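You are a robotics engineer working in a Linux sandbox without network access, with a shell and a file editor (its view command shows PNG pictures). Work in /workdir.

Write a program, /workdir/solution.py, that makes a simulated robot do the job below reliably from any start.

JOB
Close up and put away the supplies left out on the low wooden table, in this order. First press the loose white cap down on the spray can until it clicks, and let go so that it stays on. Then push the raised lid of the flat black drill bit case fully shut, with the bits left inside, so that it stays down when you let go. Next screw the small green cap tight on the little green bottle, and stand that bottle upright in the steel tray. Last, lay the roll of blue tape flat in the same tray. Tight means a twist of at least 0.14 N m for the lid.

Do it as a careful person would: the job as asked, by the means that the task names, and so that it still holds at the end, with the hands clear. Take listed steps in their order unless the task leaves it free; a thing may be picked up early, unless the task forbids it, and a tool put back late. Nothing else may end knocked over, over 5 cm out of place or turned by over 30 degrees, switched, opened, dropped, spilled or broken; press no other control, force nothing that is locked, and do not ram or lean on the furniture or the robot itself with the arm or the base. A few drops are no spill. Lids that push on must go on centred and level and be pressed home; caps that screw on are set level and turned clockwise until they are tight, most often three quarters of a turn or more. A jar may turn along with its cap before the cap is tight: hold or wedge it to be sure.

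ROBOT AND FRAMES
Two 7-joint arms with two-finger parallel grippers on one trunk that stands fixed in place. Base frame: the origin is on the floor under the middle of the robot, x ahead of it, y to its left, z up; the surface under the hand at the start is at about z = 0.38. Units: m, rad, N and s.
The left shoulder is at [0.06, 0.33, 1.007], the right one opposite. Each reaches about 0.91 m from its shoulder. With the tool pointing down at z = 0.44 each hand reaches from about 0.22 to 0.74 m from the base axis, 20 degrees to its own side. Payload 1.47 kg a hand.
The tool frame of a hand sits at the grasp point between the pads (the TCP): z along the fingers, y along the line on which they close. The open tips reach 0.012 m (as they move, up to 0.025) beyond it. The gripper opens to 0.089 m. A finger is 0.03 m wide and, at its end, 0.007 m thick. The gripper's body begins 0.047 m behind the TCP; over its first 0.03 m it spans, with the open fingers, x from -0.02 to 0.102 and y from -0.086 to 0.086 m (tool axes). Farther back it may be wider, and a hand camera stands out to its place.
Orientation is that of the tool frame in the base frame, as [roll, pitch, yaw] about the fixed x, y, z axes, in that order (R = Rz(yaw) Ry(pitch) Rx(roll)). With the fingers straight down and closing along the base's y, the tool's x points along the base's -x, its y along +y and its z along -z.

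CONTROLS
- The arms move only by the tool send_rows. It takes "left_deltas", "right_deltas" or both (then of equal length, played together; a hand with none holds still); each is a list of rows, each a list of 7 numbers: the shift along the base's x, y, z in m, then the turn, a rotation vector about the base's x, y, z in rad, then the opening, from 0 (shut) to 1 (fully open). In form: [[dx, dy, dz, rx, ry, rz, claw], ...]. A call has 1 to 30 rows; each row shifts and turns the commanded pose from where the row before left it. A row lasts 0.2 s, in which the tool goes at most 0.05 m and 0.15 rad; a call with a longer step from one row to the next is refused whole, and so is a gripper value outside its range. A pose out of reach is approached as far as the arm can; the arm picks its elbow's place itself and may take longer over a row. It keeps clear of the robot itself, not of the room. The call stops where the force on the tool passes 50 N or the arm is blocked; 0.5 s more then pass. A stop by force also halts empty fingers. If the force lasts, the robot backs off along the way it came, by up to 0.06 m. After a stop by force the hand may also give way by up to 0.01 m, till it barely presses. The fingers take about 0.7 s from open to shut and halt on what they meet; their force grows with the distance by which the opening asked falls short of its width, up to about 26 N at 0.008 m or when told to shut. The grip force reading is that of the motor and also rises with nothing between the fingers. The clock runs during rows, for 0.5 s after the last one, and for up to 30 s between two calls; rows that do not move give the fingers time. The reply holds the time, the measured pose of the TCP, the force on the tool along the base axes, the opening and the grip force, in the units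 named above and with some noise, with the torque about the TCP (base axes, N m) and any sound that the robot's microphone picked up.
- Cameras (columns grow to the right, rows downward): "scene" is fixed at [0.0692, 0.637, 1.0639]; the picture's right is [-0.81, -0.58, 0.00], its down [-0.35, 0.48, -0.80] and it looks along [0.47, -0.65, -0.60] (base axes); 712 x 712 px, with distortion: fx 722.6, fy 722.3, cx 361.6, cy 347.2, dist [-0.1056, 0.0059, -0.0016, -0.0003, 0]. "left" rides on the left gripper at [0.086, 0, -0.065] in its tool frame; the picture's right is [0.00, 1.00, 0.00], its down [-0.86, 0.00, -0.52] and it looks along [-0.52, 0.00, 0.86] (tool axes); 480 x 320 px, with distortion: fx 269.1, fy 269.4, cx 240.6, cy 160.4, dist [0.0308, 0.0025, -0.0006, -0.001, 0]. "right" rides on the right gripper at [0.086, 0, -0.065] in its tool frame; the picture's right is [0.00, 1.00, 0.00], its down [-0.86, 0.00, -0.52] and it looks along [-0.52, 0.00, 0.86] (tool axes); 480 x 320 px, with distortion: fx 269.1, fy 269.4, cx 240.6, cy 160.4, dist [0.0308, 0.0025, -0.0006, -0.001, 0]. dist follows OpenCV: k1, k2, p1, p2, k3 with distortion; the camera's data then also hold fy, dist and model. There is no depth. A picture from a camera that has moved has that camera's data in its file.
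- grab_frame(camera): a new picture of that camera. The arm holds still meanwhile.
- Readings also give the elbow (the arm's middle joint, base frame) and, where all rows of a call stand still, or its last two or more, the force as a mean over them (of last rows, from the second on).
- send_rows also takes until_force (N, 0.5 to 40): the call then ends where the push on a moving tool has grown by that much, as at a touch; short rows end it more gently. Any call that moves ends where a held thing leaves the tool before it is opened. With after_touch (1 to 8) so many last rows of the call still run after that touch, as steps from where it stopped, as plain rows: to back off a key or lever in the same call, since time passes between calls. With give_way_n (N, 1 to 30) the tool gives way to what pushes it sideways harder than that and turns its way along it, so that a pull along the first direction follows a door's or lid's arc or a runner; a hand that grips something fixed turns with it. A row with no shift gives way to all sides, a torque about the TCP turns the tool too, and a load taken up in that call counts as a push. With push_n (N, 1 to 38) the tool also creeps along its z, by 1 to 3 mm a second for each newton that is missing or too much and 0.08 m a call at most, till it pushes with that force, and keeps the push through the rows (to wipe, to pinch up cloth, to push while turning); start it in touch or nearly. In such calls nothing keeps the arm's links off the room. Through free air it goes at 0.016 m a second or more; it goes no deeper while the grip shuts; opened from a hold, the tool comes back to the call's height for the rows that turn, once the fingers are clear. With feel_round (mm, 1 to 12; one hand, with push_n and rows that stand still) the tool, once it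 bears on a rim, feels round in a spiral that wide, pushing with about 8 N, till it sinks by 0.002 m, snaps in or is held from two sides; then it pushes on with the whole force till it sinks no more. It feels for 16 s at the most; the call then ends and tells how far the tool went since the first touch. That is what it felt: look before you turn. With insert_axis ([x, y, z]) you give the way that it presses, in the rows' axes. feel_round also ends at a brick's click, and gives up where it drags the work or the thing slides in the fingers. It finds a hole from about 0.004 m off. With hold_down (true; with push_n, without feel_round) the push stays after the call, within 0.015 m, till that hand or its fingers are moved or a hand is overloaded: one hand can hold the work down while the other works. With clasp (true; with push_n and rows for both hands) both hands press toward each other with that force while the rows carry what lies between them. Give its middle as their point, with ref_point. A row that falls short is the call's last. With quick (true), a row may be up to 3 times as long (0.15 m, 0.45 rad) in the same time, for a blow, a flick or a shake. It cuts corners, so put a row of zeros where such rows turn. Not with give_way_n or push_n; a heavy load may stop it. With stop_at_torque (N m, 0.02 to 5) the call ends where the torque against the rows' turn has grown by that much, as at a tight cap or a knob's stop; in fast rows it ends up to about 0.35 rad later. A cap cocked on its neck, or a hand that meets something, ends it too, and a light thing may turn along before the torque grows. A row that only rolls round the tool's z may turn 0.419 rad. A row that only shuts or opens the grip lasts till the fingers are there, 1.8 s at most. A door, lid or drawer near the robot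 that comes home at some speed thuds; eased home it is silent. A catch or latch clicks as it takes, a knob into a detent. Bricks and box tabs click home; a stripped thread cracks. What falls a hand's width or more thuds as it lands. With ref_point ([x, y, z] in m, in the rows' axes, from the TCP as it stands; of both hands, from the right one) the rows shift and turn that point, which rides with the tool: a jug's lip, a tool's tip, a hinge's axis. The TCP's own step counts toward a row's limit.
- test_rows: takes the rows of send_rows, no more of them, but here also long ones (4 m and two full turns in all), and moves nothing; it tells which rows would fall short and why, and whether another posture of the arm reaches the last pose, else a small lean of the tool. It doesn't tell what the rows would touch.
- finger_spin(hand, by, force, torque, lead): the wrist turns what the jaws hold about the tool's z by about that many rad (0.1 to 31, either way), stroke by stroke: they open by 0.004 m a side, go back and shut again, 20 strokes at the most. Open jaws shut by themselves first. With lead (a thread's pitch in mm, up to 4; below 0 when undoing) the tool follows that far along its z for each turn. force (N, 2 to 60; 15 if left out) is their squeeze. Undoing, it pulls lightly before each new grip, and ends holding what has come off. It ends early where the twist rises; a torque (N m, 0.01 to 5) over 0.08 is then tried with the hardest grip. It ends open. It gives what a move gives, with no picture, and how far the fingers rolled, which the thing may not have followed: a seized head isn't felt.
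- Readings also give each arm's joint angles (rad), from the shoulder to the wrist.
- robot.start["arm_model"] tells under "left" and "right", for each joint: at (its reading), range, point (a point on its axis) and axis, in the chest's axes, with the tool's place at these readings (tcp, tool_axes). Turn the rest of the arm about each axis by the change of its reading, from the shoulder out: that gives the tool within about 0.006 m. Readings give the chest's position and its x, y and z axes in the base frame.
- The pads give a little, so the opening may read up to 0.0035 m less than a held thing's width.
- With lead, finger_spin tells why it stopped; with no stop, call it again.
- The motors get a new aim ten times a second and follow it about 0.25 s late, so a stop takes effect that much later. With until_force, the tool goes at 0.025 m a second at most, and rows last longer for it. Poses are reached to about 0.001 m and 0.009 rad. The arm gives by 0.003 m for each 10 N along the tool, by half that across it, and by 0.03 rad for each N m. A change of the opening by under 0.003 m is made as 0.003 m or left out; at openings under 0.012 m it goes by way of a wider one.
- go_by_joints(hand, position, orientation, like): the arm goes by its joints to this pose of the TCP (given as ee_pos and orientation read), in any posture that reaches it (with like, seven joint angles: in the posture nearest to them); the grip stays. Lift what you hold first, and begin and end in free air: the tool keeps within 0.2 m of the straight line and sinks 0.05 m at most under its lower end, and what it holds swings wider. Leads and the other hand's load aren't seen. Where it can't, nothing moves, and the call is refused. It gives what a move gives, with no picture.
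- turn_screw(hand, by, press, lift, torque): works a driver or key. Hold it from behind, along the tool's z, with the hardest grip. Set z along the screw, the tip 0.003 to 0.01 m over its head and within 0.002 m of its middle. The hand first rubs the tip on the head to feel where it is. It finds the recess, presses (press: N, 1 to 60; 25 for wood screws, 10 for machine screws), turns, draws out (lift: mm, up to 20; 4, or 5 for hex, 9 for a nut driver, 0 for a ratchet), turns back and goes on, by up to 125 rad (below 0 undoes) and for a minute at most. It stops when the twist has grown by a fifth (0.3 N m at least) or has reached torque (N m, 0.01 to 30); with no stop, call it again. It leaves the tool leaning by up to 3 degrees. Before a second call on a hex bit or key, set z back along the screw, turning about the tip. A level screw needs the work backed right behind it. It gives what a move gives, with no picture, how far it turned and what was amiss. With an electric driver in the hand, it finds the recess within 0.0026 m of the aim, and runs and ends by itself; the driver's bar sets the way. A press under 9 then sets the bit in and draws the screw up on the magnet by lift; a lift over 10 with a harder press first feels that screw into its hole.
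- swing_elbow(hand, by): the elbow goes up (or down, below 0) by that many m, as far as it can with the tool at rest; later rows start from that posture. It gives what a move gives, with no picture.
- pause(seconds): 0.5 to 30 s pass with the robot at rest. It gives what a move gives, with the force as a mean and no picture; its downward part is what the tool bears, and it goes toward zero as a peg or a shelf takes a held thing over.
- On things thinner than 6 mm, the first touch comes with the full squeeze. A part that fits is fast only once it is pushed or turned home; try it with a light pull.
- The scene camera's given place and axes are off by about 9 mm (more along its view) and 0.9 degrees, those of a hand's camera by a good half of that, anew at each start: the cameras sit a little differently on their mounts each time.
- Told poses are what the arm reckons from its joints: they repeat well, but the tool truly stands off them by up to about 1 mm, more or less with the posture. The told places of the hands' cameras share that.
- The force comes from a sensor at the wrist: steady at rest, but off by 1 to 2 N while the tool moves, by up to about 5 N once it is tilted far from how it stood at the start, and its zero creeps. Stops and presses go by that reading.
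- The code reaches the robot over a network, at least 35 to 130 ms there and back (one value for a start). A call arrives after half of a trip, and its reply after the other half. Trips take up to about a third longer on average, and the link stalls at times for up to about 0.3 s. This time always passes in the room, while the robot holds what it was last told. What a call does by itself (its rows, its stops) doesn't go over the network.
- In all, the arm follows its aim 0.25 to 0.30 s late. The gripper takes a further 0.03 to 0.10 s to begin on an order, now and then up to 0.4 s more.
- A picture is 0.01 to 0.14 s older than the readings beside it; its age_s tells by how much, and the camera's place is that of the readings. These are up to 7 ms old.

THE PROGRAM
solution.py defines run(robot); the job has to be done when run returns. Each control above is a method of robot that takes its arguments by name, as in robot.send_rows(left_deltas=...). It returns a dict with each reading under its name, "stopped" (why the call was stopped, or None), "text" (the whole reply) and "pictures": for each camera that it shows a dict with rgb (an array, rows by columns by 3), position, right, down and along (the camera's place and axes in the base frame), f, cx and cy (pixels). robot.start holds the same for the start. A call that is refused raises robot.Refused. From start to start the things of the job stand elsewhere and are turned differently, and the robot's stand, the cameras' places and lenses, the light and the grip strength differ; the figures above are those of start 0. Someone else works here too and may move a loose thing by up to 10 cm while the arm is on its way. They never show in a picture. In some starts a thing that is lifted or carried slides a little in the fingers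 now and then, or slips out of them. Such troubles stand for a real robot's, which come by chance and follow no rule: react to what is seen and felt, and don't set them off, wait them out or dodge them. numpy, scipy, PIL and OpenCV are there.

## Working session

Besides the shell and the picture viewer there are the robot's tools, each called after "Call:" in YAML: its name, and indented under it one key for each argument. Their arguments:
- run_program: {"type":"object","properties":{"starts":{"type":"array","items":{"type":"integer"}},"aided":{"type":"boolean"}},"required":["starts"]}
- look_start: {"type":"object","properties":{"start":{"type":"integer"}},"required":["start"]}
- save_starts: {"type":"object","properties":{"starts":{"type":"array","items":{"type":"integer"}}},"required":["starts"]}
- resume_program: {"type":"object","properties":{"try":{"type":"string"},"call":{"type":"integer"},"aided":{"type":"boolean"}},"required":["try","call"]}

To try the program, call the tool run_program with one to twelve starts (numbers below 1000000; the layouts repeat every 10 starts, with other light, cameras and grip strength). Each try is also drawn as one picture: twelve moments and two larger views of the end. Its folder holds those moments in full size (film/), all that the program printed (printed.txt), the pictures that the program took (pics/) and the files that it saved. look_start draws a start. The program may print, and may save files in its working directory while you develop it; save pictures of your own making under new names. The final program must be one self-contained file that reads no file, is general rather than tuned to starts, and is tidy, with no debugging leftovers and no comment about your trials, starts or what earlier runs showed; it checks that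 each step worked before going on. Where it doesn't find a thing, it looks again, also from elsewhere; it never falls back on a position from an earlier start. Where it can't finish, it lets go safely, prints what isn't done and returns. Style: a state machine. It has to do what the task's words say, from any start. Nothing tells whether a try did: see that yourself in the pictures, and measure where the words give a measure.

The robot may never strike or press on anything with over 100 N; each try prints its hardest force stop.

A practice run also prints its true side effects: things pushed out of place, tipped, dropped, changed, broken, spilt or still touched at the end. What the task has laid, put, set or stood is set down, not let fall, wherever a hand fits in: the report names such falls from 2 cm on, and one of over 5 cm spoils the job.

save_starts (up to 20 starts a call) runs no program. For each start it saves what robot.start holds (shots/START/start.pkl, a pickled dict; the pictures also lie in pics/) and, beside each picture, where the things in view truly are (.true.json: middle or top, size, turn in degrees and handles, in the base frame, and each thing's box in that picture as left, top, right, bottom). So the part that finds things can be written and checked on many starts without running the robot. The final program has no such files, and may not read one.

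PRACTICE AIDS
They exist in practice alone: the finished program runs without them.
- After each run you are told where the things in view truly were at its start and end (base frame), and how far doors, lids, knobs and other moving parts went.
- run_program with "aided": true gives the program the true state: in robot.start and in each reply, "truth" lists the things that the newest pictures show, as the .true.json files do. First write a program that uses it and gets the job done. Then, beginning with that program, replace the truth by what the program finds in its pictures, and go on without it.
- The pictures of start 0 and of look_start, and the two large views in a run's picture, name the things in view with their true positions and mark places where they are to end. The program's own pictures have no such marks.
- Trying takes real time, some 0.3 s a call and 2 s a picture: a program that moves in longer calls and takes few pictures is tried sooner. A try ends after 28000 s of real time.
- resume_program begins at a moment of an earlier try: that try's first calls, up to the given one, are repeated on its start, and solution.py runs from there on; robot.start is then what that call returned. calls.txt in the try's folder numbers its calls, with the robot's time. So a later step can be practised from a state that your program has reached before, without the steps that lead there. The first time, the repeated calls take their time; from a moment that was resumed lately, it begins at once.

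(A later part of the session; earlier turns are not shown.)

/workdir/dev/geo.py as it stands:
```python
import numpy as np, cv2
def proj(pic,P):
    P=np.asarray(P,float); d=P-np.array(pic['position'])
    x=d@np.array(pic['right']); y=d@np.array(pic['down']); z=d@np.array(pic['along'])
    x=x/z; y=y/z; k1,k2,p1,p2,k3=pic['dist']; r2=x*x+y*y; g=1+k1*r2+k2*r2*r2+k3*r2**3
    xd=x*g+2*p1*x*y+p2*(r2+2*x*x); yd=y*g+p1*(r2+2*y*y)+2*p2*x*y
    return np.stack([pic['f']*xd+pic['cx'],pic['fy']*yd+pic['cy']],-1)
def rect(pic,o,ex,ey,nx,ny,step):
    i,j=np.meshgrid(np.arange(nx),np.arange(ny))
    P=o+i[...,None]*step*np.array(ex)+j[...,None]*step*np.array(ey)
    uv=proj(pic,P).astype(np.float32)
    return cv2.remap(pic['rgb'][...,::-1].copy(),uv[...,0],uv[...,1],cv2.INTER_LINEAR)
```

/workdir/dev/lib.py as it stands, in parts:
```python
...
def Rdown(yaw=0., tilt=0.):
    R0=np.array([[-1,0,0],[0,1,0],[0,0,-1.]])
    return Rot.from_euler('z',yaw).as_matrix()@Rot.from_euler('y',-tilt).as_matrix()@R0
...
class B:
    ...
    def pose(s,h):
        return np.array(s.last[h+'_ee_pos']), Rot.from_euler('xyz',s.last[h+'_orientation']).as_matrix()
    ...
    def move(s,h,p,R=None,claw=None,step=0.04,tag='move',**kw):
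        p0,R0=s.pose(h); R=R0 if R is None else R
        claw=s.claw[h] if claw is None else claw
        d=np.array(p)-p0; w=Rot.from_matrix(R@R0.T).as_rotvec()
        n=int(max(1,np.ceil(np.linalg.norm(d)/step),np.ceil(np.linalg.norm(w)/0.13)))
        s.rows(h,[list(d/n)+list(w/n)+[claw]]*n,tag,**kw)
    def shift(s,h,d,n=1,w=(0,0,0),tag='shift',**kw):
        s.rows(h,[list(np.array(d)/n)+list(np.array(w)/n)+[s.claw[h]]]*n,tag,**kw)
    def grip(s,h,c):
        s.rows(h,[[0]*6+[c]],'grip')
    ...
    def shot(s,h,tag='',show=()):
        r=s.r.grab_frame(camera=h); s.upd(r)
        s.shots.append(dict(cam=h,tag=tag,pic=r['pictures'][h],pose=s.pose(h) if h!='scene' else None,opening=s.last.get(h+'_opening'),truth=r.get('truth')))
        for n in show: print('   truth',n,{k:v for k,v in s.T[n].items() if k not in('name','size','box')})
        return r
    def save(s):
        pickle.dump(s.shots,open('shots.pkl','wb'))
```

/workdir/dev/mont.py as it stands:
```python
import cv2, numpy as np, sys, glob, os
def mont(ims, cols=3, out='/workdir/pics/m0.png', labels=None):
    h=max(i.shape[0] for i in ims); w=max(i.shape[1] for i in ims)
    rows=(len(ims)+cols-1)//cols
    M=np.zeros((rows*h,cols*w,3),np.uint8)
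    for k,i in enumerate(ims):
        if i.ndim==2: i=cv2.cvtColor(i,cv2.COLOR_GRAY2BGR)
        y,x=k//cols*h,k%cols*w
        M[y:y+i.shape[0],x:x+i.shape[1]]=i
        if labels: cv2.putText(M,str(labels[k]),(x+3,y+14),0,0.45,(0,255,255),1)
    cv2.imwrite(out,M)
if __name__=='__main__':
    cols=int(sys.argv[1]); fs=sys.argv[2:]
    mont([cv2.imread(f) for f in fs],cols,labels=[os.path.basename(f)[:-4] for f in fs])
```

View /workdir/pics/m0.png

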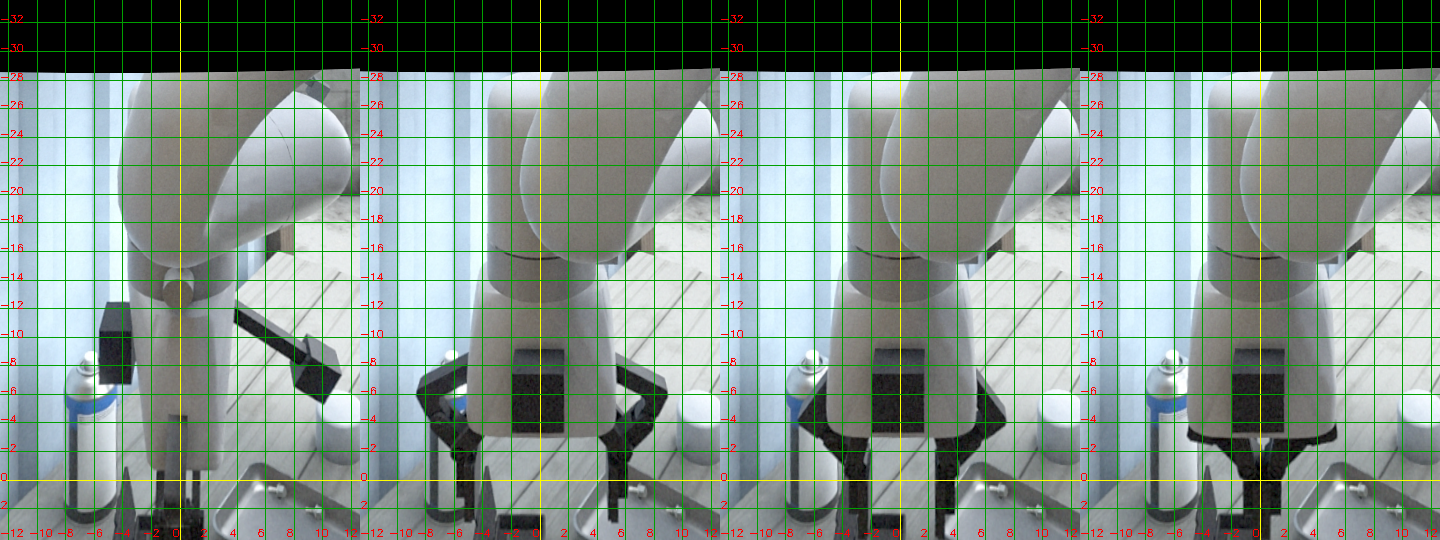

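```bash
cd /workdir; cat > solution.py <<'EOF'
import sys; sys.path.insert(0,'/workdir/dev')
from lib import *
def run(robot):
    b=B(robot)
    try: go(b)
    finally: b.save()
def go(b):
    h='right'
    b.move('left',[0.40,0.35,0.75])
    n=np.array([np.cos(-0.433),np.sin(-0.433),0]); t=np.array([-n[1],n[0],0])
    R=Rdown(-0.433,0.9)
    b.move(h,[0.5,-0.25,0.70],R,claw=0)
    for s in [-0.12,-0.09,-0.06,-0.03,0.0]:
        b.move(h,n*0.56+t*s+[0,0,0.68],R); 
        b.shift(h,n*0.12,n=30,until_force=2)
        p,_=b.pose(h); print('WALL',s,(p+R[:,2]*0.025)@n)
        b.shift(h,-n*0.04,n=2)
    b.move(h,[0.4,-0.25,0.70],Rdown(0),claw=1)
    for p,yaw,tilt in [([0.45,-0.10,0.52],0.8,0.7),([0.53,-0.05,0.56],0.8,0.3),([0.52,-0.05,0.62],0.0,-0.2),([0.40,-0.10,0.60],0.0,-0.4)]:
        b.move(h,[p[0],p[1],0.66],Rdown(yaw,min(tilt,0.2))); b.shot(h)
    b.move(h,[0.35,-0.3,0.70],Rdown(0))
    h='left'
    for p,yaw,tilt in [([0.53,0.2,0.54],-0.4,0.7),([0.55,0.2,0.56],-0.4,0.9),([0.55,0.2,0.65],-0.4,0.3),([0.46,0.08,0.68],-0.6,0.7),([0.45,0.06,0.62],-0.6,0.8),([0.33,0.04,0.55],0,-0.4),([0.33,0.04,0.50],0.7,-0.3),([0.33,0.04,0.50],1.57,0)]:
        b.move(h,p,Rdown(yaw,tilt)); b.shot(h)
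EOF
```

```text
(no output)
```

Call:
run_program:
  starts: [5]
  aided: true

```text
start 5: the program ran to its end; ended at 53 s after 43 calls; force stops 0; side effects: none; picture: runs/007_start5/film.png
truly, at the start (base frame, m): spray can middle [0.597, -0.023, 0.469], turned -78.0 degrees; drill bit case lid middle [0.545, 0.06, 0.428], turned to 100.0 degrees (shut 0.0, open 120.0); empty oil bottle middle [0.656, 0.16, 0.444], turned 107.0 degrees; bolt dish top [0.356, 0.036, 0.384], turned 92.0 degrees; insulating tape middle [0.43, 0.17, 0.389], turned -90.0 degrees; lid middle [0.28, -0.12, 0.406], turned -90.0 degrees; box bolt middle [0.317, -0.006, 0.39], turned 57.0 degrees; parts tray middle [0.356, 0.036, 0.392], turned 92.0 degrees; lid middle [0.57, 0.3, 0.388], turned -90.0 degrees; drill bit case middle [0.51, 0.06, 0.39], turned -90.0 degrees; drill bit middle [0.524, 0.06, 0.387], turned -90.0 degrees; drill bit middle [0.51, 0.065, 0.387], turned -90.0 degrees; job sheet middle [0.556, 0.185, 0.381], its own corners [[0.511, 0.264, 0.38], [0.466, 0.169, 0.381], [0.601, 0.107, 0.38], [0.645, 0.202, 0.38]], 100% lying open; box bolt middle [0.314, 0.044, 0.39], turned 57.0 degrees; drill bit middle [0.496, 0.07, 0.387], turned -90.0 degrees
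truly, at the end (base frame, m): spray can middle [0.597, -0.023, 0.469], turned -78.0 degrees; drill bit case lid middle [0.545, 0.06, 0.428], turned to 100.0 degrees (shut 0.0, open 120.0); empty oil bottle middle [0.656, 0.16, 0.444], turned 107.0 degrees; bolt dish top [0.356, 0.036, 0.384], turned 92.0 degrees; insulating tape middle [0.43, 0.17, 0.389], turned -90.0 degrees; box bolt middle [0.314, 0.044, 0.39], turned 57.0 degrees; parts tray middle [0.356, 0.036, 0.392], turned 92.0 degrees; box bolt middle [0.317, -0.006, 0.39], turned 57.0 degrees; lid middle [0.28, -0.12, 0.406], turned -90.0 degrees; drill bit middle [0.496, 0.07, 0.387], turned -90.0 degrees; drill bit case middle [0.51, 0.06, 0.39], turned -90.0 degrees; drill bit middle [0.51, 0.065, 0.387], turned -90.0 degrees; drill bit middle [0.524, 0.06, 0.387], turned -90.0 degrees; job sheet middle [0.556, 0.185, 0.381], its own corners [[0.511, 0.264, 0.38], [0.466, 0.169, 0.381], [0.601, 0.107, 0.38], [0.645, 0.202, 0.38]], 100% lying open; lid middle [0.57, 0.3, 0.388], turned -90.0 degrees
truly, parts that move: drill bit case lid turns from 0 (shut) to 120 (open) degrees: 100 at the start, 100 to 100 on the way, 100 at the end
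05] o 0.0 17.1 []
move r t 19.6 [0.5083, -0.2349, 0.6795] [3.14, 0.899, 2.705] F [-1.5, 0.1, -1.0] T [-0.05, -0.26, 0.09] o 0.0 17.5 []
shift r t 22.2 [0.5374, -0.2487, 0.6794] [3.136, 0.899, 2.703] F [-2.0, 0.7, -0.7] T [-0.08, -0.24, 0.04] o 0.0 16.8 ["stopped in row 10 (right hand): the force on the tool changed by as much as was asked; the commanded pose now lies on the row's line, as far along as the tool got"]
WALL 0.0 0.6117405707182882
shift r t 23.2 [0.5009, -0.2321, 0.68] [3.137, 0.901, 2.703] F [-1.2, 0.4, -0.9] T [-0.08, -0.22, 0.02] o 0.0 16.4 []
move r t 25.3 [0.4011, -0.2491, 0.7003] [-3.14, -0.003, -3.138] F [0.3, -0.4, 0.1] T [0.05, 0.05, 0.0] o 0.0889 0.0 []
move r t 27.3 [0.4497, -0.1006, 0.6588] [-3.14, 0.194, -2.341] F [0.2, -0.1, 0.0] T [0.01, 0.01, 0.01] o 0.0889 0.0 []
move r t 28.5 [0.5297, -0.0494, 0.6601] [3.138, 0.203, -2.342] F [0.1, 0.1, -0.3] T [-0.01, -0.01, 0.01] o 0.0889 0.1 []
move r t 30.6 [0.5212, -0.0503, 0.6608] [3.119, -0.122, -2.991] F [-0.1, 0.1, 0.1] T [-0.02, -0.01, 0.0] o 0.0889 0.0 ['right hand out of reach, approached as far as the arm can: row 7 (row 7: the arm is stretched; short by 0.001 m and 0.122 rad)']
move r t 32.9 [0.4009, -0.0997, 0.6602] [3.142, -0.398, 3.141] F [0.2, -0.3, -0.1] T [0.03, 0.05, -0.02] o 0.0889 0.1 []
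move r t 34.7 [0.3499, -0.2994, 0.6996] [3.14, 0.0, -3.14] F [0.2, 0.3, -0.1] T [-0.06, 0.02, -0.02] o 0.0889 0.1 []
move l t 37.1 [0.5292, 0.1993, 0.5391] [-3.136, 0.7, 2.742] F [0.0, -0.6, 0.5] T [0.08, 0.04, 0.04] o 0.0889 0.1 []
move l t 39.1 [0.5462, 0.2001, 0.5568] [3.14, 0.852, 2.737] F [0.4, -0.7, 0.8] T [0.09, 0.11, 0.05] o 0.0889 0.1 ['left hand out of reach, approached as far as the arm can: row 2 (row 2: joint 2, 5 at its end (1 is at the shoulder); short by 0.005 m and 0.052 rad)']
move l t 41.6 [0.551, 0.2012, 0.65] [3.138, 0.298, 2.745] F [0.2, -0.2, 0.3] T [0.03, 0.04, 0.0] o 0.0889 0.1 []
move l t 43.1 [0.4599, 0.0794, 0.6804] [-3.135, 0.702, 2.543] F [0.1, -0.8, 0.6] T [0.1, 0.02, 0.06] o 0.0889 0.1 []
move l t 44.9 [0.4499, 0.0601, 0.6199] [3.136, 0.799, 2.536] F [-0.2, -1.0, 0.8] T [0.13, 0.04, 0.1] o 0.0889 0.1 []
move l t 48.5 [0.3299, 0.04, 0.5492] [-3.14, -0.396, 3.142] F [-0.3, 0.3, -0.1] T [-0.04, -0.03, 0.01] o 0.0889 0.1 []
move l t 50.4 [0.3297, 0.0404, 0.4996] [-3.142, -0.305, -2.44] F [-0.6, -0.1, 0.2] T [0.01, -0.08, 0.01] o 0.0889 0.1 []
move l t 52.6 [0.3301, 0.0412, 0.4997] [3.14, 0.003, -1.569] F [0.6, 0.6, -0.7] T [-0.05, 0.06, 0.01] o 0.0889 0.1 []
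```

```bash
cd /workdir; D=$(ls -d runs/* | tail -1); grep WALL $D/printed.txt;  python3 dev/mont.py 3 $(ls $D/pics/*t.png | tail -12)
python3 - <<'EOF'
import json,numpy as np
n=np.array([np.cos(-0.433),np.sin(-0.433)]); t=np.array([-n[1],n[0]])
for i in range(10):
    d={}
    for c in ['scene','left','right']:
        for x in json.load(open(f'/workdir/shots/{i}/pics/000_{c}.true.json'))['things']:
            nm=x['name']
            if nm=='lid': nm='wcap' if x['size'][0]>0.05 else 'gcap'
            d[nm]=np.array(x.get('centre',[0,0])[:2])
    off=np.array([0.57,0.3])-d['gcap']
    print(i,{k[:8]:tuple(float(round(q,3)) for q in ((v+off)@n,(v+off)@t)) for k,v in d.items() if k in('spray can','empty oil bottle','parts tray','insulating tape') or i==0})
EOF
```

```text
WALL -0.12 0.5941628556975594
WALL -0.09 0.5987332637386467
WALL -0.06 0.602934583355559
WALL -0.03 0.6072677857230272
WALL 0.0 0.6117405707182882
0 {'spray ca': (0.493, -0.153), 'drill bi': (0.47, 0.283), 'empty oi': (0.544, 0.493), 'bolt dis': (-0.021, 0.045), 'insulati': (0.293, 0.341), 'wcap': (0.305, 0.009), 'gcap': (0.392, 0.511), 'parts tr': (0.258, 0.184), 'job shee': (0.427, 0.402)}
1 {'spray ca': (0.534, 0.078), 'empty oi': (0.606, 0.304), 'insulati': (0.319, 0.335), 'parts tr': (0.263, 0.173)}
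2 {'spray ca': (0.4, -0.102), 'empty oi': (0.53, 0.451), 'insulati': (0.275, 0.315), 'parts tr': (0.317, 0.16)}
3 {'spray ca': (0.432, -0.132), 'empty oi': (0.556, 0.486), 'insulati': (0.319, 0.335), 'parts tr': (0.435, 0.053)}
4 {'spray ca': (0.572, 0.116), 'empty oi': (0.551, 0.371), 'insulati': (0.319, 0.335), 'parts tr': (0.305, 0.165)}
5 {'spray ca': (0.552, 0.23), 'empty oi': (0.528, 0.42), 'insulati': (0.319, 0.335), 'parts tr': (0.308, 0.182)}
6 {'spray ca': (0.489, 0.128), 'empty oi': (0.567, 0.405), 'insulati': (0.357, 0.227), 'parts tr': (0.251, 0.149)}
7 {'spray ca': (0.507, -0.001), 'empty oi': (0.61, 0.41), 'insulati': (0.319, 0.335), 'parts tr': (0.325, 0.189)}
8 {'spray ca': (0.557, 0.219), 'empty oi': (0.603, 0.426), 'insulati': (0.287, 0.321), 'parts tr': (0.321, 0.166)}
9 {'spray ca': (0.536, 0.037), 'empty oi': (0.547, 0.401), 'insulati': (0.319, 0.335)}
```

View /workdir/pics/m0.png

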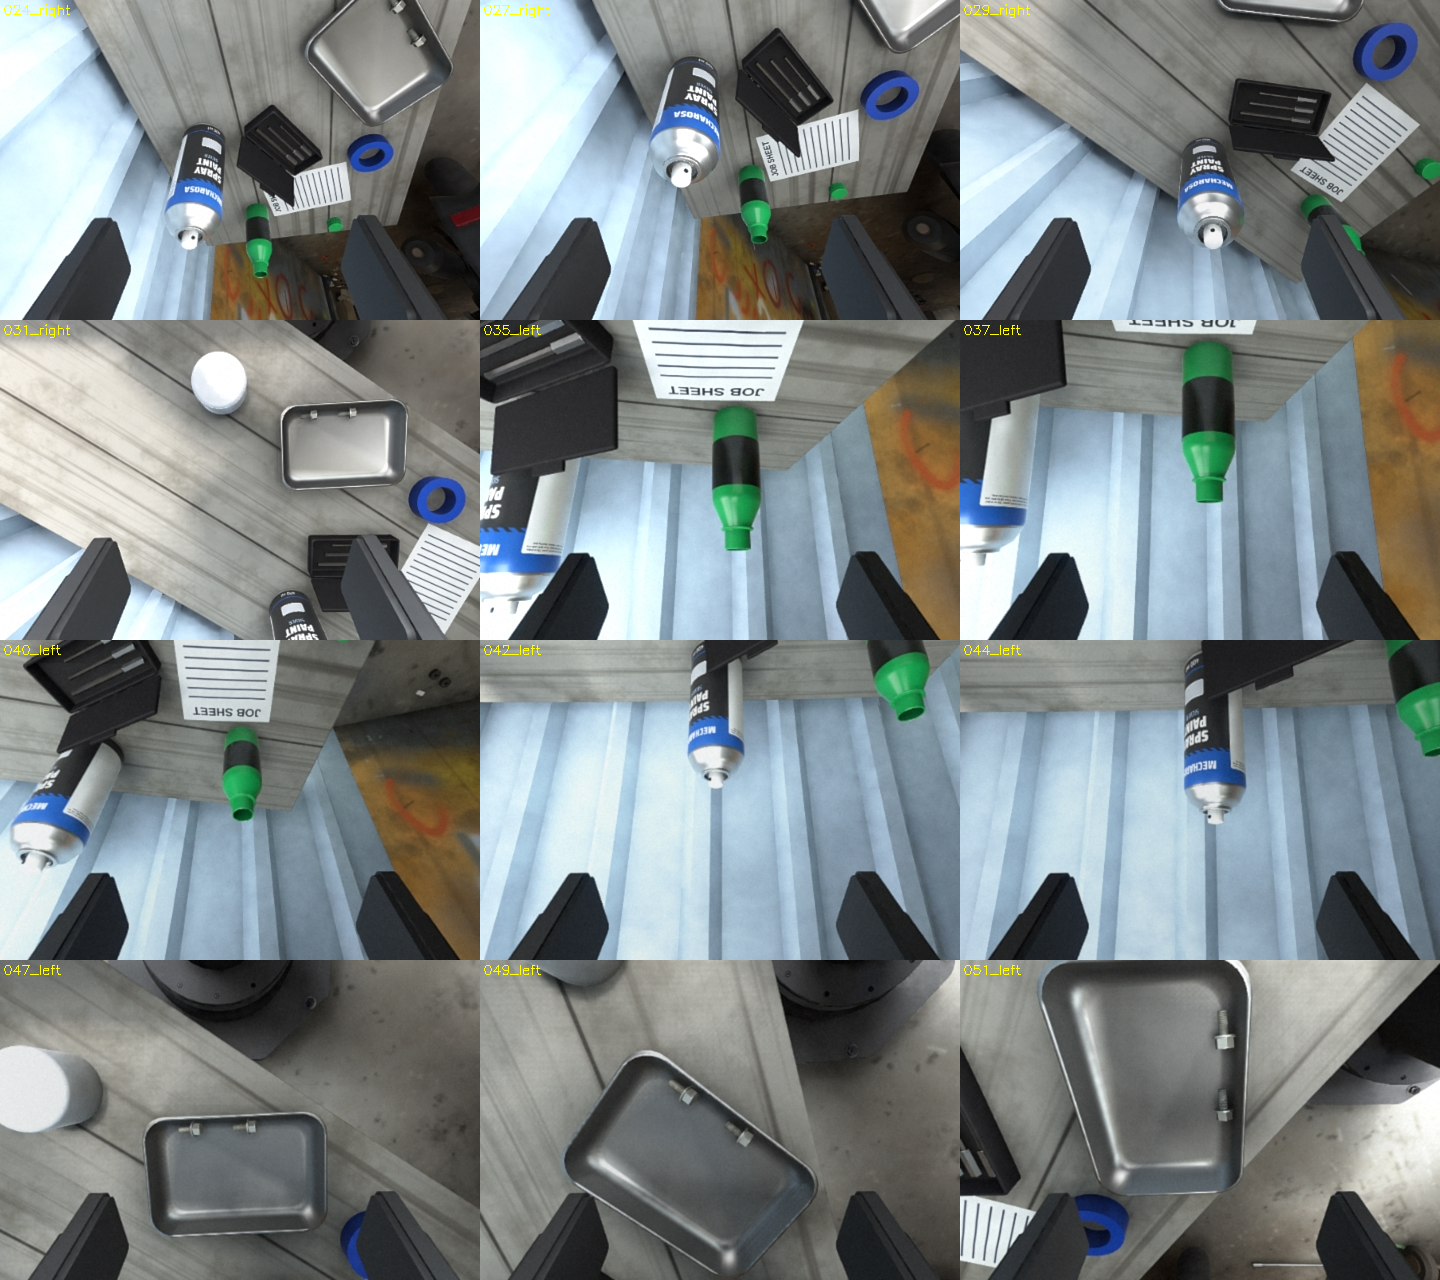

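```bash
cd /workdir; cat > dev/t1.py <<'EOF'
import sys,pickle,glob; sys.path.insert(0,'/workdir/dev')
from geo import *; from mont import mont
S=pickle.load(open('runs/007_start5/shots.pkl','rb'))
ims=[]
for k,c,H in [(5,(0.656,0.16),0.14),(8,(0.597,-0.023),0.2),(7,(0.597,-0.023),0.2)]:
    pic=S[k]['pic']; c=np.array([*c,0.38]); d=c-pic['position']; d[2]=0; d/=np.linalg.norm(d); ex=np.array([d[1],-d[0],0])
    st=0.0003; nx=300; ny=700
    im=rect(pic,c-ex*0.045+[0,0,0.2],ex,[0,0,-1],nx,ny,st)
    for a in np.arange(-0.04,0.041,0.01):
        x=int((a+0.045)/st); cv2.line(im,(x,0),(x,ny),(0,255,255),1)
    for a in np.arange(0,0.2,0.01):
        y=int((0.2-a)/st); cv2.line(im,(0,y),(nx,y),(0,200,200),1); cv2.putText(im,f'{a*100:.0f}',(0,y),0,0.4,(0,0,255),1)
    ims.append(im); print(pic['position'])
mont(ims,4)
EOF
python3 dev/t1.py
cat >> dev/lib.py <<'EOF'

class C(B):
    """tracks the commanded pose"""
    def __init__(s,robot):
        B.__init__(s,robot); s.cmd={h:s.pose(h) for h in ('left','right')}
    def rows(s,h,rows,tag='',**kw):
        B.rows(s,h,rows,tag,**kw)
        p,R=s.cmd[h]
        for r in rows: p=p+r[:3]; R=Rot.from_rotvec(r[3:6]).as_matrix()@R
        s.cmd[h]=(p,R)
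        if s.last['stopped'] or 'stopped' in s.last['text'] or 'out of reach' in s.last['text']: s.cmd[h]=s.pose(h)
    def move(s,h,p,R=None,claw=None,step=0.04,tag='move',**kw):
        p0,R0=s.cmd[h]; R=R0 if R is None else R
        claw=s.claw[h] if claw is None else claw
        d=np.array(p)-p0; w=Rot.from_matrix(R@R0.T).as_rotvec()
        n=int(max(1,np.ceil(np.linalg.norm(d)/step),np.ceil(np.linalg.norm(w)/0.13)))
        s.rows(h,[list(d/n)+list(w/n)+[claw]]*n,tag,**kw)
        print('      q',s.last[h+'_joint angles'])
EOF
cat > solution.py <<'EOF'
import sys; sys.path.insert(0,'/workdir/dev')
from lib import *
def run(robot):
    b=C(robot)
    try: go(b)
    finally: b.save()
def go(b):
    T=b.T; h='left'; BO=['empty oil bottle']; GB=['gcap']+BO
    g=np.array([0.57,0.3]); c=np.array([0.656,0.16,0.49]); w=np.array([0.44,-0.09,0.49]); Z=np.array([0,0,1.])
    R=Rdown(-0.4,0.35)
    b.move(h,[0.5,0.16,0.6],R,claw=0.8)
    b.move(h,c-R[:,2]*0.07,R); b.shot(h); b.move(h,c+Z*0.02,R,step=0.02); b.shot(h)
    b.grip(h,0); b.shot(h,show=BO)
    b.move(h,c+Z*0.07,R); b.move(h,[0.45,0.16,0.56],R); b.shot(h,show=BO); b.move(h,w+Z*0.07,R); b.move(h,w+Z*0.025,R,step=0.02)
    b.shift(h,[0,0,-0.012],n=12,until_force=2); b.shot(h,show=BO)
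    b.grip(h,0.8); b.move(h,w+Z*0.15,R); b.shot(h,show=BO)
    w=np.array(T[BO[0]]['centre']); w[2]=0.452
    R=Rdown(0)
    b.move(h,[g[0]-0.05,g[1],0.64],R,claw=0.55)
    h='right'; RH=Rdown(0.9,1.0)
    b.move(h,w-RH[:,2]*0.09+Z*0.2,Rdown(0.6,0.5)); b.move(h,w-RH[:,2]*0.09+Z*0.1,RH); b.shot('scene')
    b.move(h,w-RH[:,2]*0.09,RH); b.shot(h); b.move(h,w-RH[:,2]*0.005,RH,step=0.015); b.shot(h); b.grip(h,0); b.shot(h,show=BO); b.shot('scene')
    h='left'
    b.move(h,[g[0],g[1],0.45],R)
    b.move(h,[g[0],g[1],0.4085],R,step=0.01)
    b.grip(h,0); b.shot(h,show=['gcap'])
    b.move(h,[g[0],g[1],0.62],R)
    R=Rdown(0.9+np.pi-2*np.pi*0+0.9-2*np.pi*0)
    b.move(h,[0.45,0.15,0.62],Rdown(2.0)); b.move(h,[0.45,0.1,0.62],Rdown(4.0))
    b.move(h,[w[0],w[1],0.62],Rdown(4.4)); b.shot(h,show=GB); b.shot('scene')
    w=np.array(T[BO[0]]['centre'])
    b.move(h,[w[0],w[1],0.56],Rdown(4.4),step=0.01); b.shot(h,show=GB); b.shot('scene')
EOF
```

```text
[0.4492 0.242  0.5345]
[0.3617 0.1212 0.6033]
[0.3702 0.1407 0.6737]
```

Call:
resume_program:
  try: "003_start5"
  call: 61
  aided: true

```text
start 5: the program ran to its end; ended at 105 s after 41 calls; force stops 0; side effects: green bottle is still touched; green bottle/cap is still touched; picture: runs/008_start5/film.png
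truly, at the start (base frame, m): spray can middle [0.597, -0.023, 0.469], turned -78.0 degrees; drill bit case lid middle [0.545, 0.06, 0.428], turned to 100.0 degrees (shut 0.0, open 120.0); empty oil bottle middle [0.656, 0.16, 0.444], turned 107.0 degrees; bolt dish top [0.356, 0.036, 0.384], turned 92.0 degrees; insulating tape middle [0.43, 0.17, 0.389], turned -90.0 degrees; lid middle [0.28, -0.12, 0.406], turned -90.0 degrees; box bolt middle [0.317, -0.006, 0.39], turned 57.0 degrees; parts tray middle [0.356, 0.036, 0.392], turned 92.0 degrees; lid middle [0.57, 0.3, 0.388], turned -90.0 degrees; drill bit case middle [0.51, 0.06, 0.39], turned -90.0 degrees; drill bit middle [0.524, 0.06, 0.387], turned -90.0 degrees; drill bit middle [0.51, 0.065, 0.387], turned -90.0 degrees; job sheet middle [0.556, 0.185, 0.381], its own corners [[0.511, 0.264, 0.38], [0.466, 0.169, 0.381], [0.601, 0.107, 0.38], [0.645, 0.202, 0.38]], 100% lying open; box bolt middle [0.314, 0.044, 0.39], turned 57.0 degrees; drill bit middle [0.496, 0.07, 0.387], turned -90.0 degrees
truly, at the end (base frame, m): spray can middle [0.598, -0.023, 0.469], turned -78.0 degrees; drill bit case lid middle [0.511, 0.059, 0.403], turned to -0.0 degrees (shut 0.0, open 120.0); empty oil bottle middle [0.44, -0.089, 0.444], turned 104.0 degrees; bolt dish top [0.356, 0.036, 0.384], turned 92.0 degrees; insulating tape middle [0.43, 0.17, 0.389], turned -90.0 degrees; lid middle [0.44, -0.088, 0.539], turned 162.0 degrees; box bolt middle [0.317, -0.006, 0.39], turned 57.0 degrees; parts tray middle [0.356, 0.036, 0.392], turned 92.0 degrees; lid middle [0.598, -0.023, 0.553], turned -90.0 degrees; drill bit case middle [0.512, 0.059, 0.39], turned -90.0 degrees; box bolt middle [0.314, 0.044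, 0.39], turned 57.0 degrees; job sheet middle [0.556, 0.185, 0.381], its own corners [[0.511, 0.264, 0.38], [0.466, 0.169, 0.381], [0.601, 0.107, 0.38], [0.645, 0.202, 0.38]], 100% lying open
truly, parts that move: drill bit case lid turns from 0 (shut) to 120 (open) degrees: 100 at the start, -0 to 100 on the way, -0 at the end
 -3.063]
move r t 84.9 [0.4365, -0.0924, 0.4544] [-3.14, 0.995, -2.239] F [0.4, -0.2, 0.6] T [-0.04, 0.08, 0.08] o 0.0889 0.0 []
      q [0.656, 1.923, -0.295, 1.602, -0.265, -1.44, -2.944]
grip r t 86.7 [0.4364, -0.0924, 0.4545] [-3.14, 0.995, -2.241] F [0.2, -0.1, 0.7] T [-0.05, 0.08, 0.06] o 0.0433 21.2 ['left_mean force: [0.03, 0.28, -0.21]', 'right_mean force: [0.3, -0.26, 0.71]']
   truth empty oil bottle {'centre': [0.44, -0.089, 0.444], 'yaw': 104.0, 'tilt': 0, 'foot_top_z': [0.38, 0.508]}
move l t 89.2 [0.5696, 0.301, 0.4501] [3.142, -0.011, -3.142] F [-0.1, 0.0, -0.2] T [-0.01, -0.01, -0.01] o 0.0491 0.0 []
      q [-0.145, 1.372, 0.147, 1.569, -0.606, 0.257, -2.665]
move l t 90.7 [0.5704, 0.3007, 0.4094] [-3.14, -0.011, -3.142] F [-0.4, 0.0, 0.3] T [0.0, -0.07, 0.0] o 0.0491 0.2 []
      q [-0.136, 1.511, 0.148, 1.424, -0.604, 0.262, -2.681]
grip l t 91.9 [0.5698, 0.3009, 0.4088] [3.142, -0.011, -3.142] F [-0.5, 0.1, -0.1] T [-0.01, -0.07, -0.01] o 0.0277 21.1 ['left_mean force: [-0.42, 0.12, -0.03]', 'right_mean force: [0.23, -0.3, 0.69]']
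   truth gcap {'centre': [0.57, 0.301, 0.388], 'yaw': -90.0, 'tilt': 0, 'foot_top_z': [0.38, 0.396]}
move l t 93.7 [0.5689, 0.3013, 0.62] [3.142, -0.012, -3.142] F [-0.3, 0.3, -0.3] T [-0.02, -0.04, -0.01] o 0.0277 20.5 []
      q [-0.265, 0.871, 0.284, 1.95, -0.567, 0.414, -2.69]
move l t 97.5 [0.4502, 0.1505, 0.62] [-3.138, -0.012, -1.145] F [-0.3, -0.1, 0.1] T [0.01, -0.03, -0.01] o 0.0277 21.0 []
      q [0.49, 0.709, -0.03, 2.304, 0.202, 0.12, -0.874]
move l t 101.3 [0.4501, 0.1011, 0.62] [3.14, -0.011, 0.854] F [-0.3, -0.1, 0.0] T [0.02, -0.04, -0.01] o 0.0277 20.6 []
      q [1.007, 0.812, -0.368, 2.149, 0.885, 0.332, 0.745]
move l t 102.9 [0.4403, -0.0888, 0.6193] [-3.14, -0.012, 1.255] F [0.1, 0.1, -0.8] T [0.0, 0.01, 0.0] o 0.0277 20.7 []
      q [1.321, 1.059, -0.524, 1.681, 0.805, 0.637, 1.602]
   truth gcap {'centre': [0.44, -0.089, 0.599], 'yaw': 162.0, 'tilt': 0, 'foot_top_z': [0.591, 0.607]}
   truth empty oil bottle {'centre': [0.44, -0.089, 0.444], 'yaw': 104.0, 'tilt': 0, 'foot_top_z': [0.38, 0.508]}
move l t 105.1 [0.44, -0.0884, 0.5599] [-3.141, -0.011, 1.253] F [-0.3, 0.2, -0.4] T [-0.02, -0.04, 0.0] o 0.0277 20.5 []
      q [1.262, 1.203, -0.45, 1.581, 0.838, 0.567, 1.587]
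   truth gcap {'centre': [0.44, -0.089, 0.539], 'yaw': 162.0, 'tilt': 0, 'foot_top_z': [0.531, 0.547]}
   truth empty oil bottle {'centre': [0.44, -0.089, 0.444], 'yaw': 104.0, 'tilt': 0, 'foot_top_z': [0.38, 0.508]}
```

View /workdir/pics/m0.png

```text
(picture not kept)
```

```bash
cd /workdir; D=$(ls -d runs/* | tail -1); cut -c1-250 $D/printed.txt | sed -n '18,44p'; python3 - <<EOF
import cv2,glob,sys; sys.path.insert(0,'dev')
from mont import mont
f=sorted(glob.glob('$D/pics/*scene.png'))[-3:]; r=sorted(glob.glob('$D/pics/*right.png'))[-3:-1]+sorted(glob.glob('$D/pics/*left.png'))[-1:]
mont([cv2.imread(x)[100:580,230:710] for x in f]+[cv2.imread(x) for x in r],3,'pics/m1.png')
EOF
```

```text
shift l t 70.6 [0.4408, -0.0906, 0.5182] [3.138, 0.36, 2.744] F [0.2, -0.7, 1.1] T [0.0, -0.01, 0.01] o 0.0218 20.6 ["stopped in row 2 (left hand): the force on the tool changed by as much as was asked; the commanded pose now lies on the row's line, 
   truth empty oil bottle {'centre': [0.443, -0.091, 0.445], 'yaw': 104.0, 'tilt': 2, 'foot_top_z': [0.379, 0.51]}
grip l t 71.8 [0.4406, -0.0895, 0.5181] [3.138, 0.349, 2.742] F [-0.1, -0.5, 0.3] T [0.07, 0.0, 0.02] o 0.0714 0.1 ['left_mean force: [-0.17, -0.48, 0.36]', 'right_mean force: [0.05, 0.2, 0.09]']
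move l t 73.2 [0.4385, -0.0883, 0.6385] [3.138, 0.34, 2.74] F [0.1, -0.1, -0.1] T [0.03, 0.03, 0.0] o 0.0714 0.0 []
      q [0.948, 0.855, -0.173, 1.967, -0.77, 0.028, -1.922]
   truth empty oil bottle {'centre': [0.44, -0.09, 0.444], 'yaw': 104.0, 'tilt': 0, 'foot_top_z': [0.38, 0.508]}
move l t 76.6 [0.52, 0.2994, 0.6401] [3.142, -0.011, -3.142] F [-0.2, 0.2, 0.0] T [-0.02, -0.03, -0.01] o 0.0491 0.1 []
      q [-0.281, 0.728, 0.278, 2.168, -0.595, 0.332, -2.642]
move r t 79.7 [0.392, -0.1507, 0.7005] [-3.14, 0.501, -2.543] F [0.0, 0.0, 0.1] T [-0.01, 0.0, 0.0] o 0.0889 0.1 []
      q [1.141, 0.754, -0.778, 2.77, -0.623, -0.888, -2.525]
move r t 81.3 [0.3923, -0.1502, 0.6157] [3.126, 0.92, -2.3] F [0.3, 0.0, 0.5] T [-0.05, 0.07, 0.04] o 0.0889 0.1 ['right hand out of reach, approached as far as the arm can: row 5 (row 5: joint 6, 7 at its end (1 is at the shoulder); short by 0.015 m
      q [0.632, 1.414, -0.335, 2.409, -0.422, -1.655, -3.06]
move r t 82.1 [0.3951, -0.1488, 0.5863] [3.117, 0.934, -2.297] F [0.1, -0.1, 0.5] T [-0.04, 0.06, 0.04] o 0.0889 0.0 ['right hand out of reach, approached as far as the arm can: row 1 (row 1: joint 6, 7 at its end (1 is at the shoulder); short by 0.0
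      q [0.609, 1.51, -0.314, 2.293, -0.412, -1.651, -3.063]
move r t 84.9 [0.4365, -0.0924, 0.4544] [-3.14, 0.995, -2.239] F [0.4, -0.2, 0.6] T [-0.04, 0.08, 0.08] o 0.0889 0.0 []
      q [0.656, 1.923, -0.295, 1.602, -0.265, -1.44, -2.944]
grip r t 86.7 [0.4364, -0.0924, 0.4545] [-3.14, 0.995, -2.241] F [0.2, -0.1, 0.7] T [-0.05, 0.08, 0.06] o 0.0433 21.2 ['left_mean force: [0.03, 0.28, -0.21]', 'right_mean force: [0.3, -0.26, 0.71]']
   truth empty oil bottle {'centre': [0.44, -0.089, 0.444], 'yaw': 104.0, 'tilt': 0, 'foot_top_z': [0.38, 0.508]}
move l t 89.2 [0.5696, 0.301, 0.4501] [3.142, -0.011, -3.142] F [-0.1, 0.0, -0.2] T [-0.01, -0.01, -0.01] o 0.0491 0.0 []
      q [-0.145, 1.372, 0.147, 1.569, -0.606, 0.257, -2.665]
move l t 90.7 [0.5704, 0.3007, 0.4094] [-3.14, -0.011, -3.142] F [-0.4, 0.0, 0.3] T [0.0, -0.07, 0.0] o 0.0491 0.2 []
      q [-0.136, 1.511, 0.148, 1.424, -0.604, 0.262, -2.681]
grip l t 91.9 [0.5698, 0.3009, 0.4088] [3.142, -0.011, -3.142] F [-0.5, 0.1, -0.1] T [-0.01, -0.07, -0.01] o 0.0277 21.1 ['left_mean force: [-0.42, 0.12, -0.03]', 'right_mean force: [0.23, -0.3, 0.69]']
   truth gcap {'centre': [0.57, 0.301, 0.388], 'yaw': -90.0, 'tilt': 0, 'foot_top_z': [0.38, 0.396]}
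move l t 93.7 [0.5689, 0.3013, 0.62] [3.142, -0.012, -3.142] F [-0.3, 0.3, -0.3] T [-0.02, -0.04, -0.01] o 0.0277 20.5 []
      q [-0.265, 0.871, 0.284, 1.95, -0.567, 0.414, -2.69]
move l t 97.5 [0.4502, 0.1505, 0.62] [-3.138, -0.012, -1.145] F [-0.3, -0.1, 0.1] T [0.01, -0.03, -0.01] o 0.0277 21.0 []
```

View /workdir/pics/m1.png

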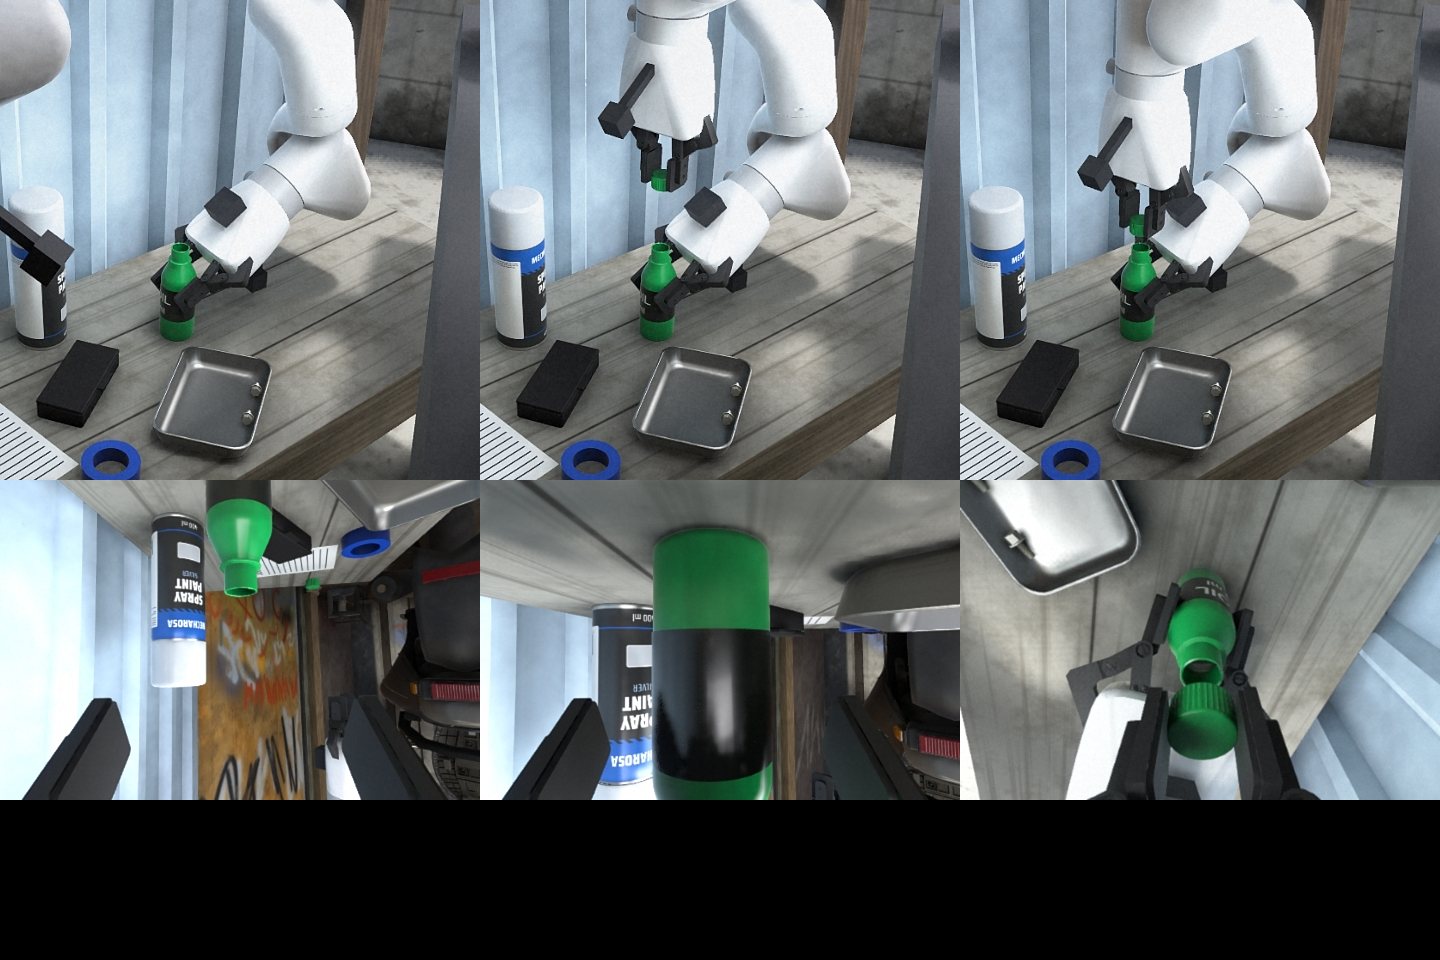

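```bash
cd /workdir; tail -1 runs/008_start5/calls.txt; cat > solution.py <<'EOF'
import sys; sys.path.insert(0,'/workdir/dev')
from lib import *
def run(robot):
    b=C(robot)
    try: go(b)
    finally: b.save()
def go(b):
    T=b.T; h='left'; BO=['empty oil bottle']; GB=['gcap']+BO
    b.claw['left']=0; b.claw['right']=0
    def st(tag):
        b.shot(h); g=T['gcap']; o=T[BO[0]]; l=b.last
        print('##',tag,'rel',(g['yaw']-o['yaw'])%360,'byaw',o['yaw'],'z',g['foot_top_z'],'tcp',l['left_ee_pos'][2],'Fz',l['left_contact_force'][2],'Tz',l['left_torque'][2],'holderTz',l['right_torque'][2],[x for x in l['text'].split('\n') if 'heard' in x or 'stopped' in x])
    b.move(h,[0.44,-0.089,0.54],Rdown(4.6),step=0.01); st('above')
    b.shift(h,[0,0,-0.02],n=20,until_force=2); st('touch')
    b.shift(h,[0,0,-0.001],n=1); st('push')
    for k in range(4):
        for i in range(6):
            b.shift(h,[0,0,-0.00008],w=[0,0,-0.2],n=3); st(f'{k}.{i}')
            if abs(b.last['left_torque'][2])>0.33: break
        if abs(b.last['left_torque'][2])>0.33: break
        b.grip(h,0.42); st('open'); b.shift(h,[0,0,0],w=[0,0,1.2],n=8); b.grip(h,0); st('regrip')
    b.grip(h,0.42); st('open'); b.grip(h,0); st('regrip')
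    for i in range(6):
        b.shift(h,[0,0,0],w=[0,0,0.04],n=2); st(f'undo{i}')
EOF
```

```text
102 105.3 s grab_frame
```

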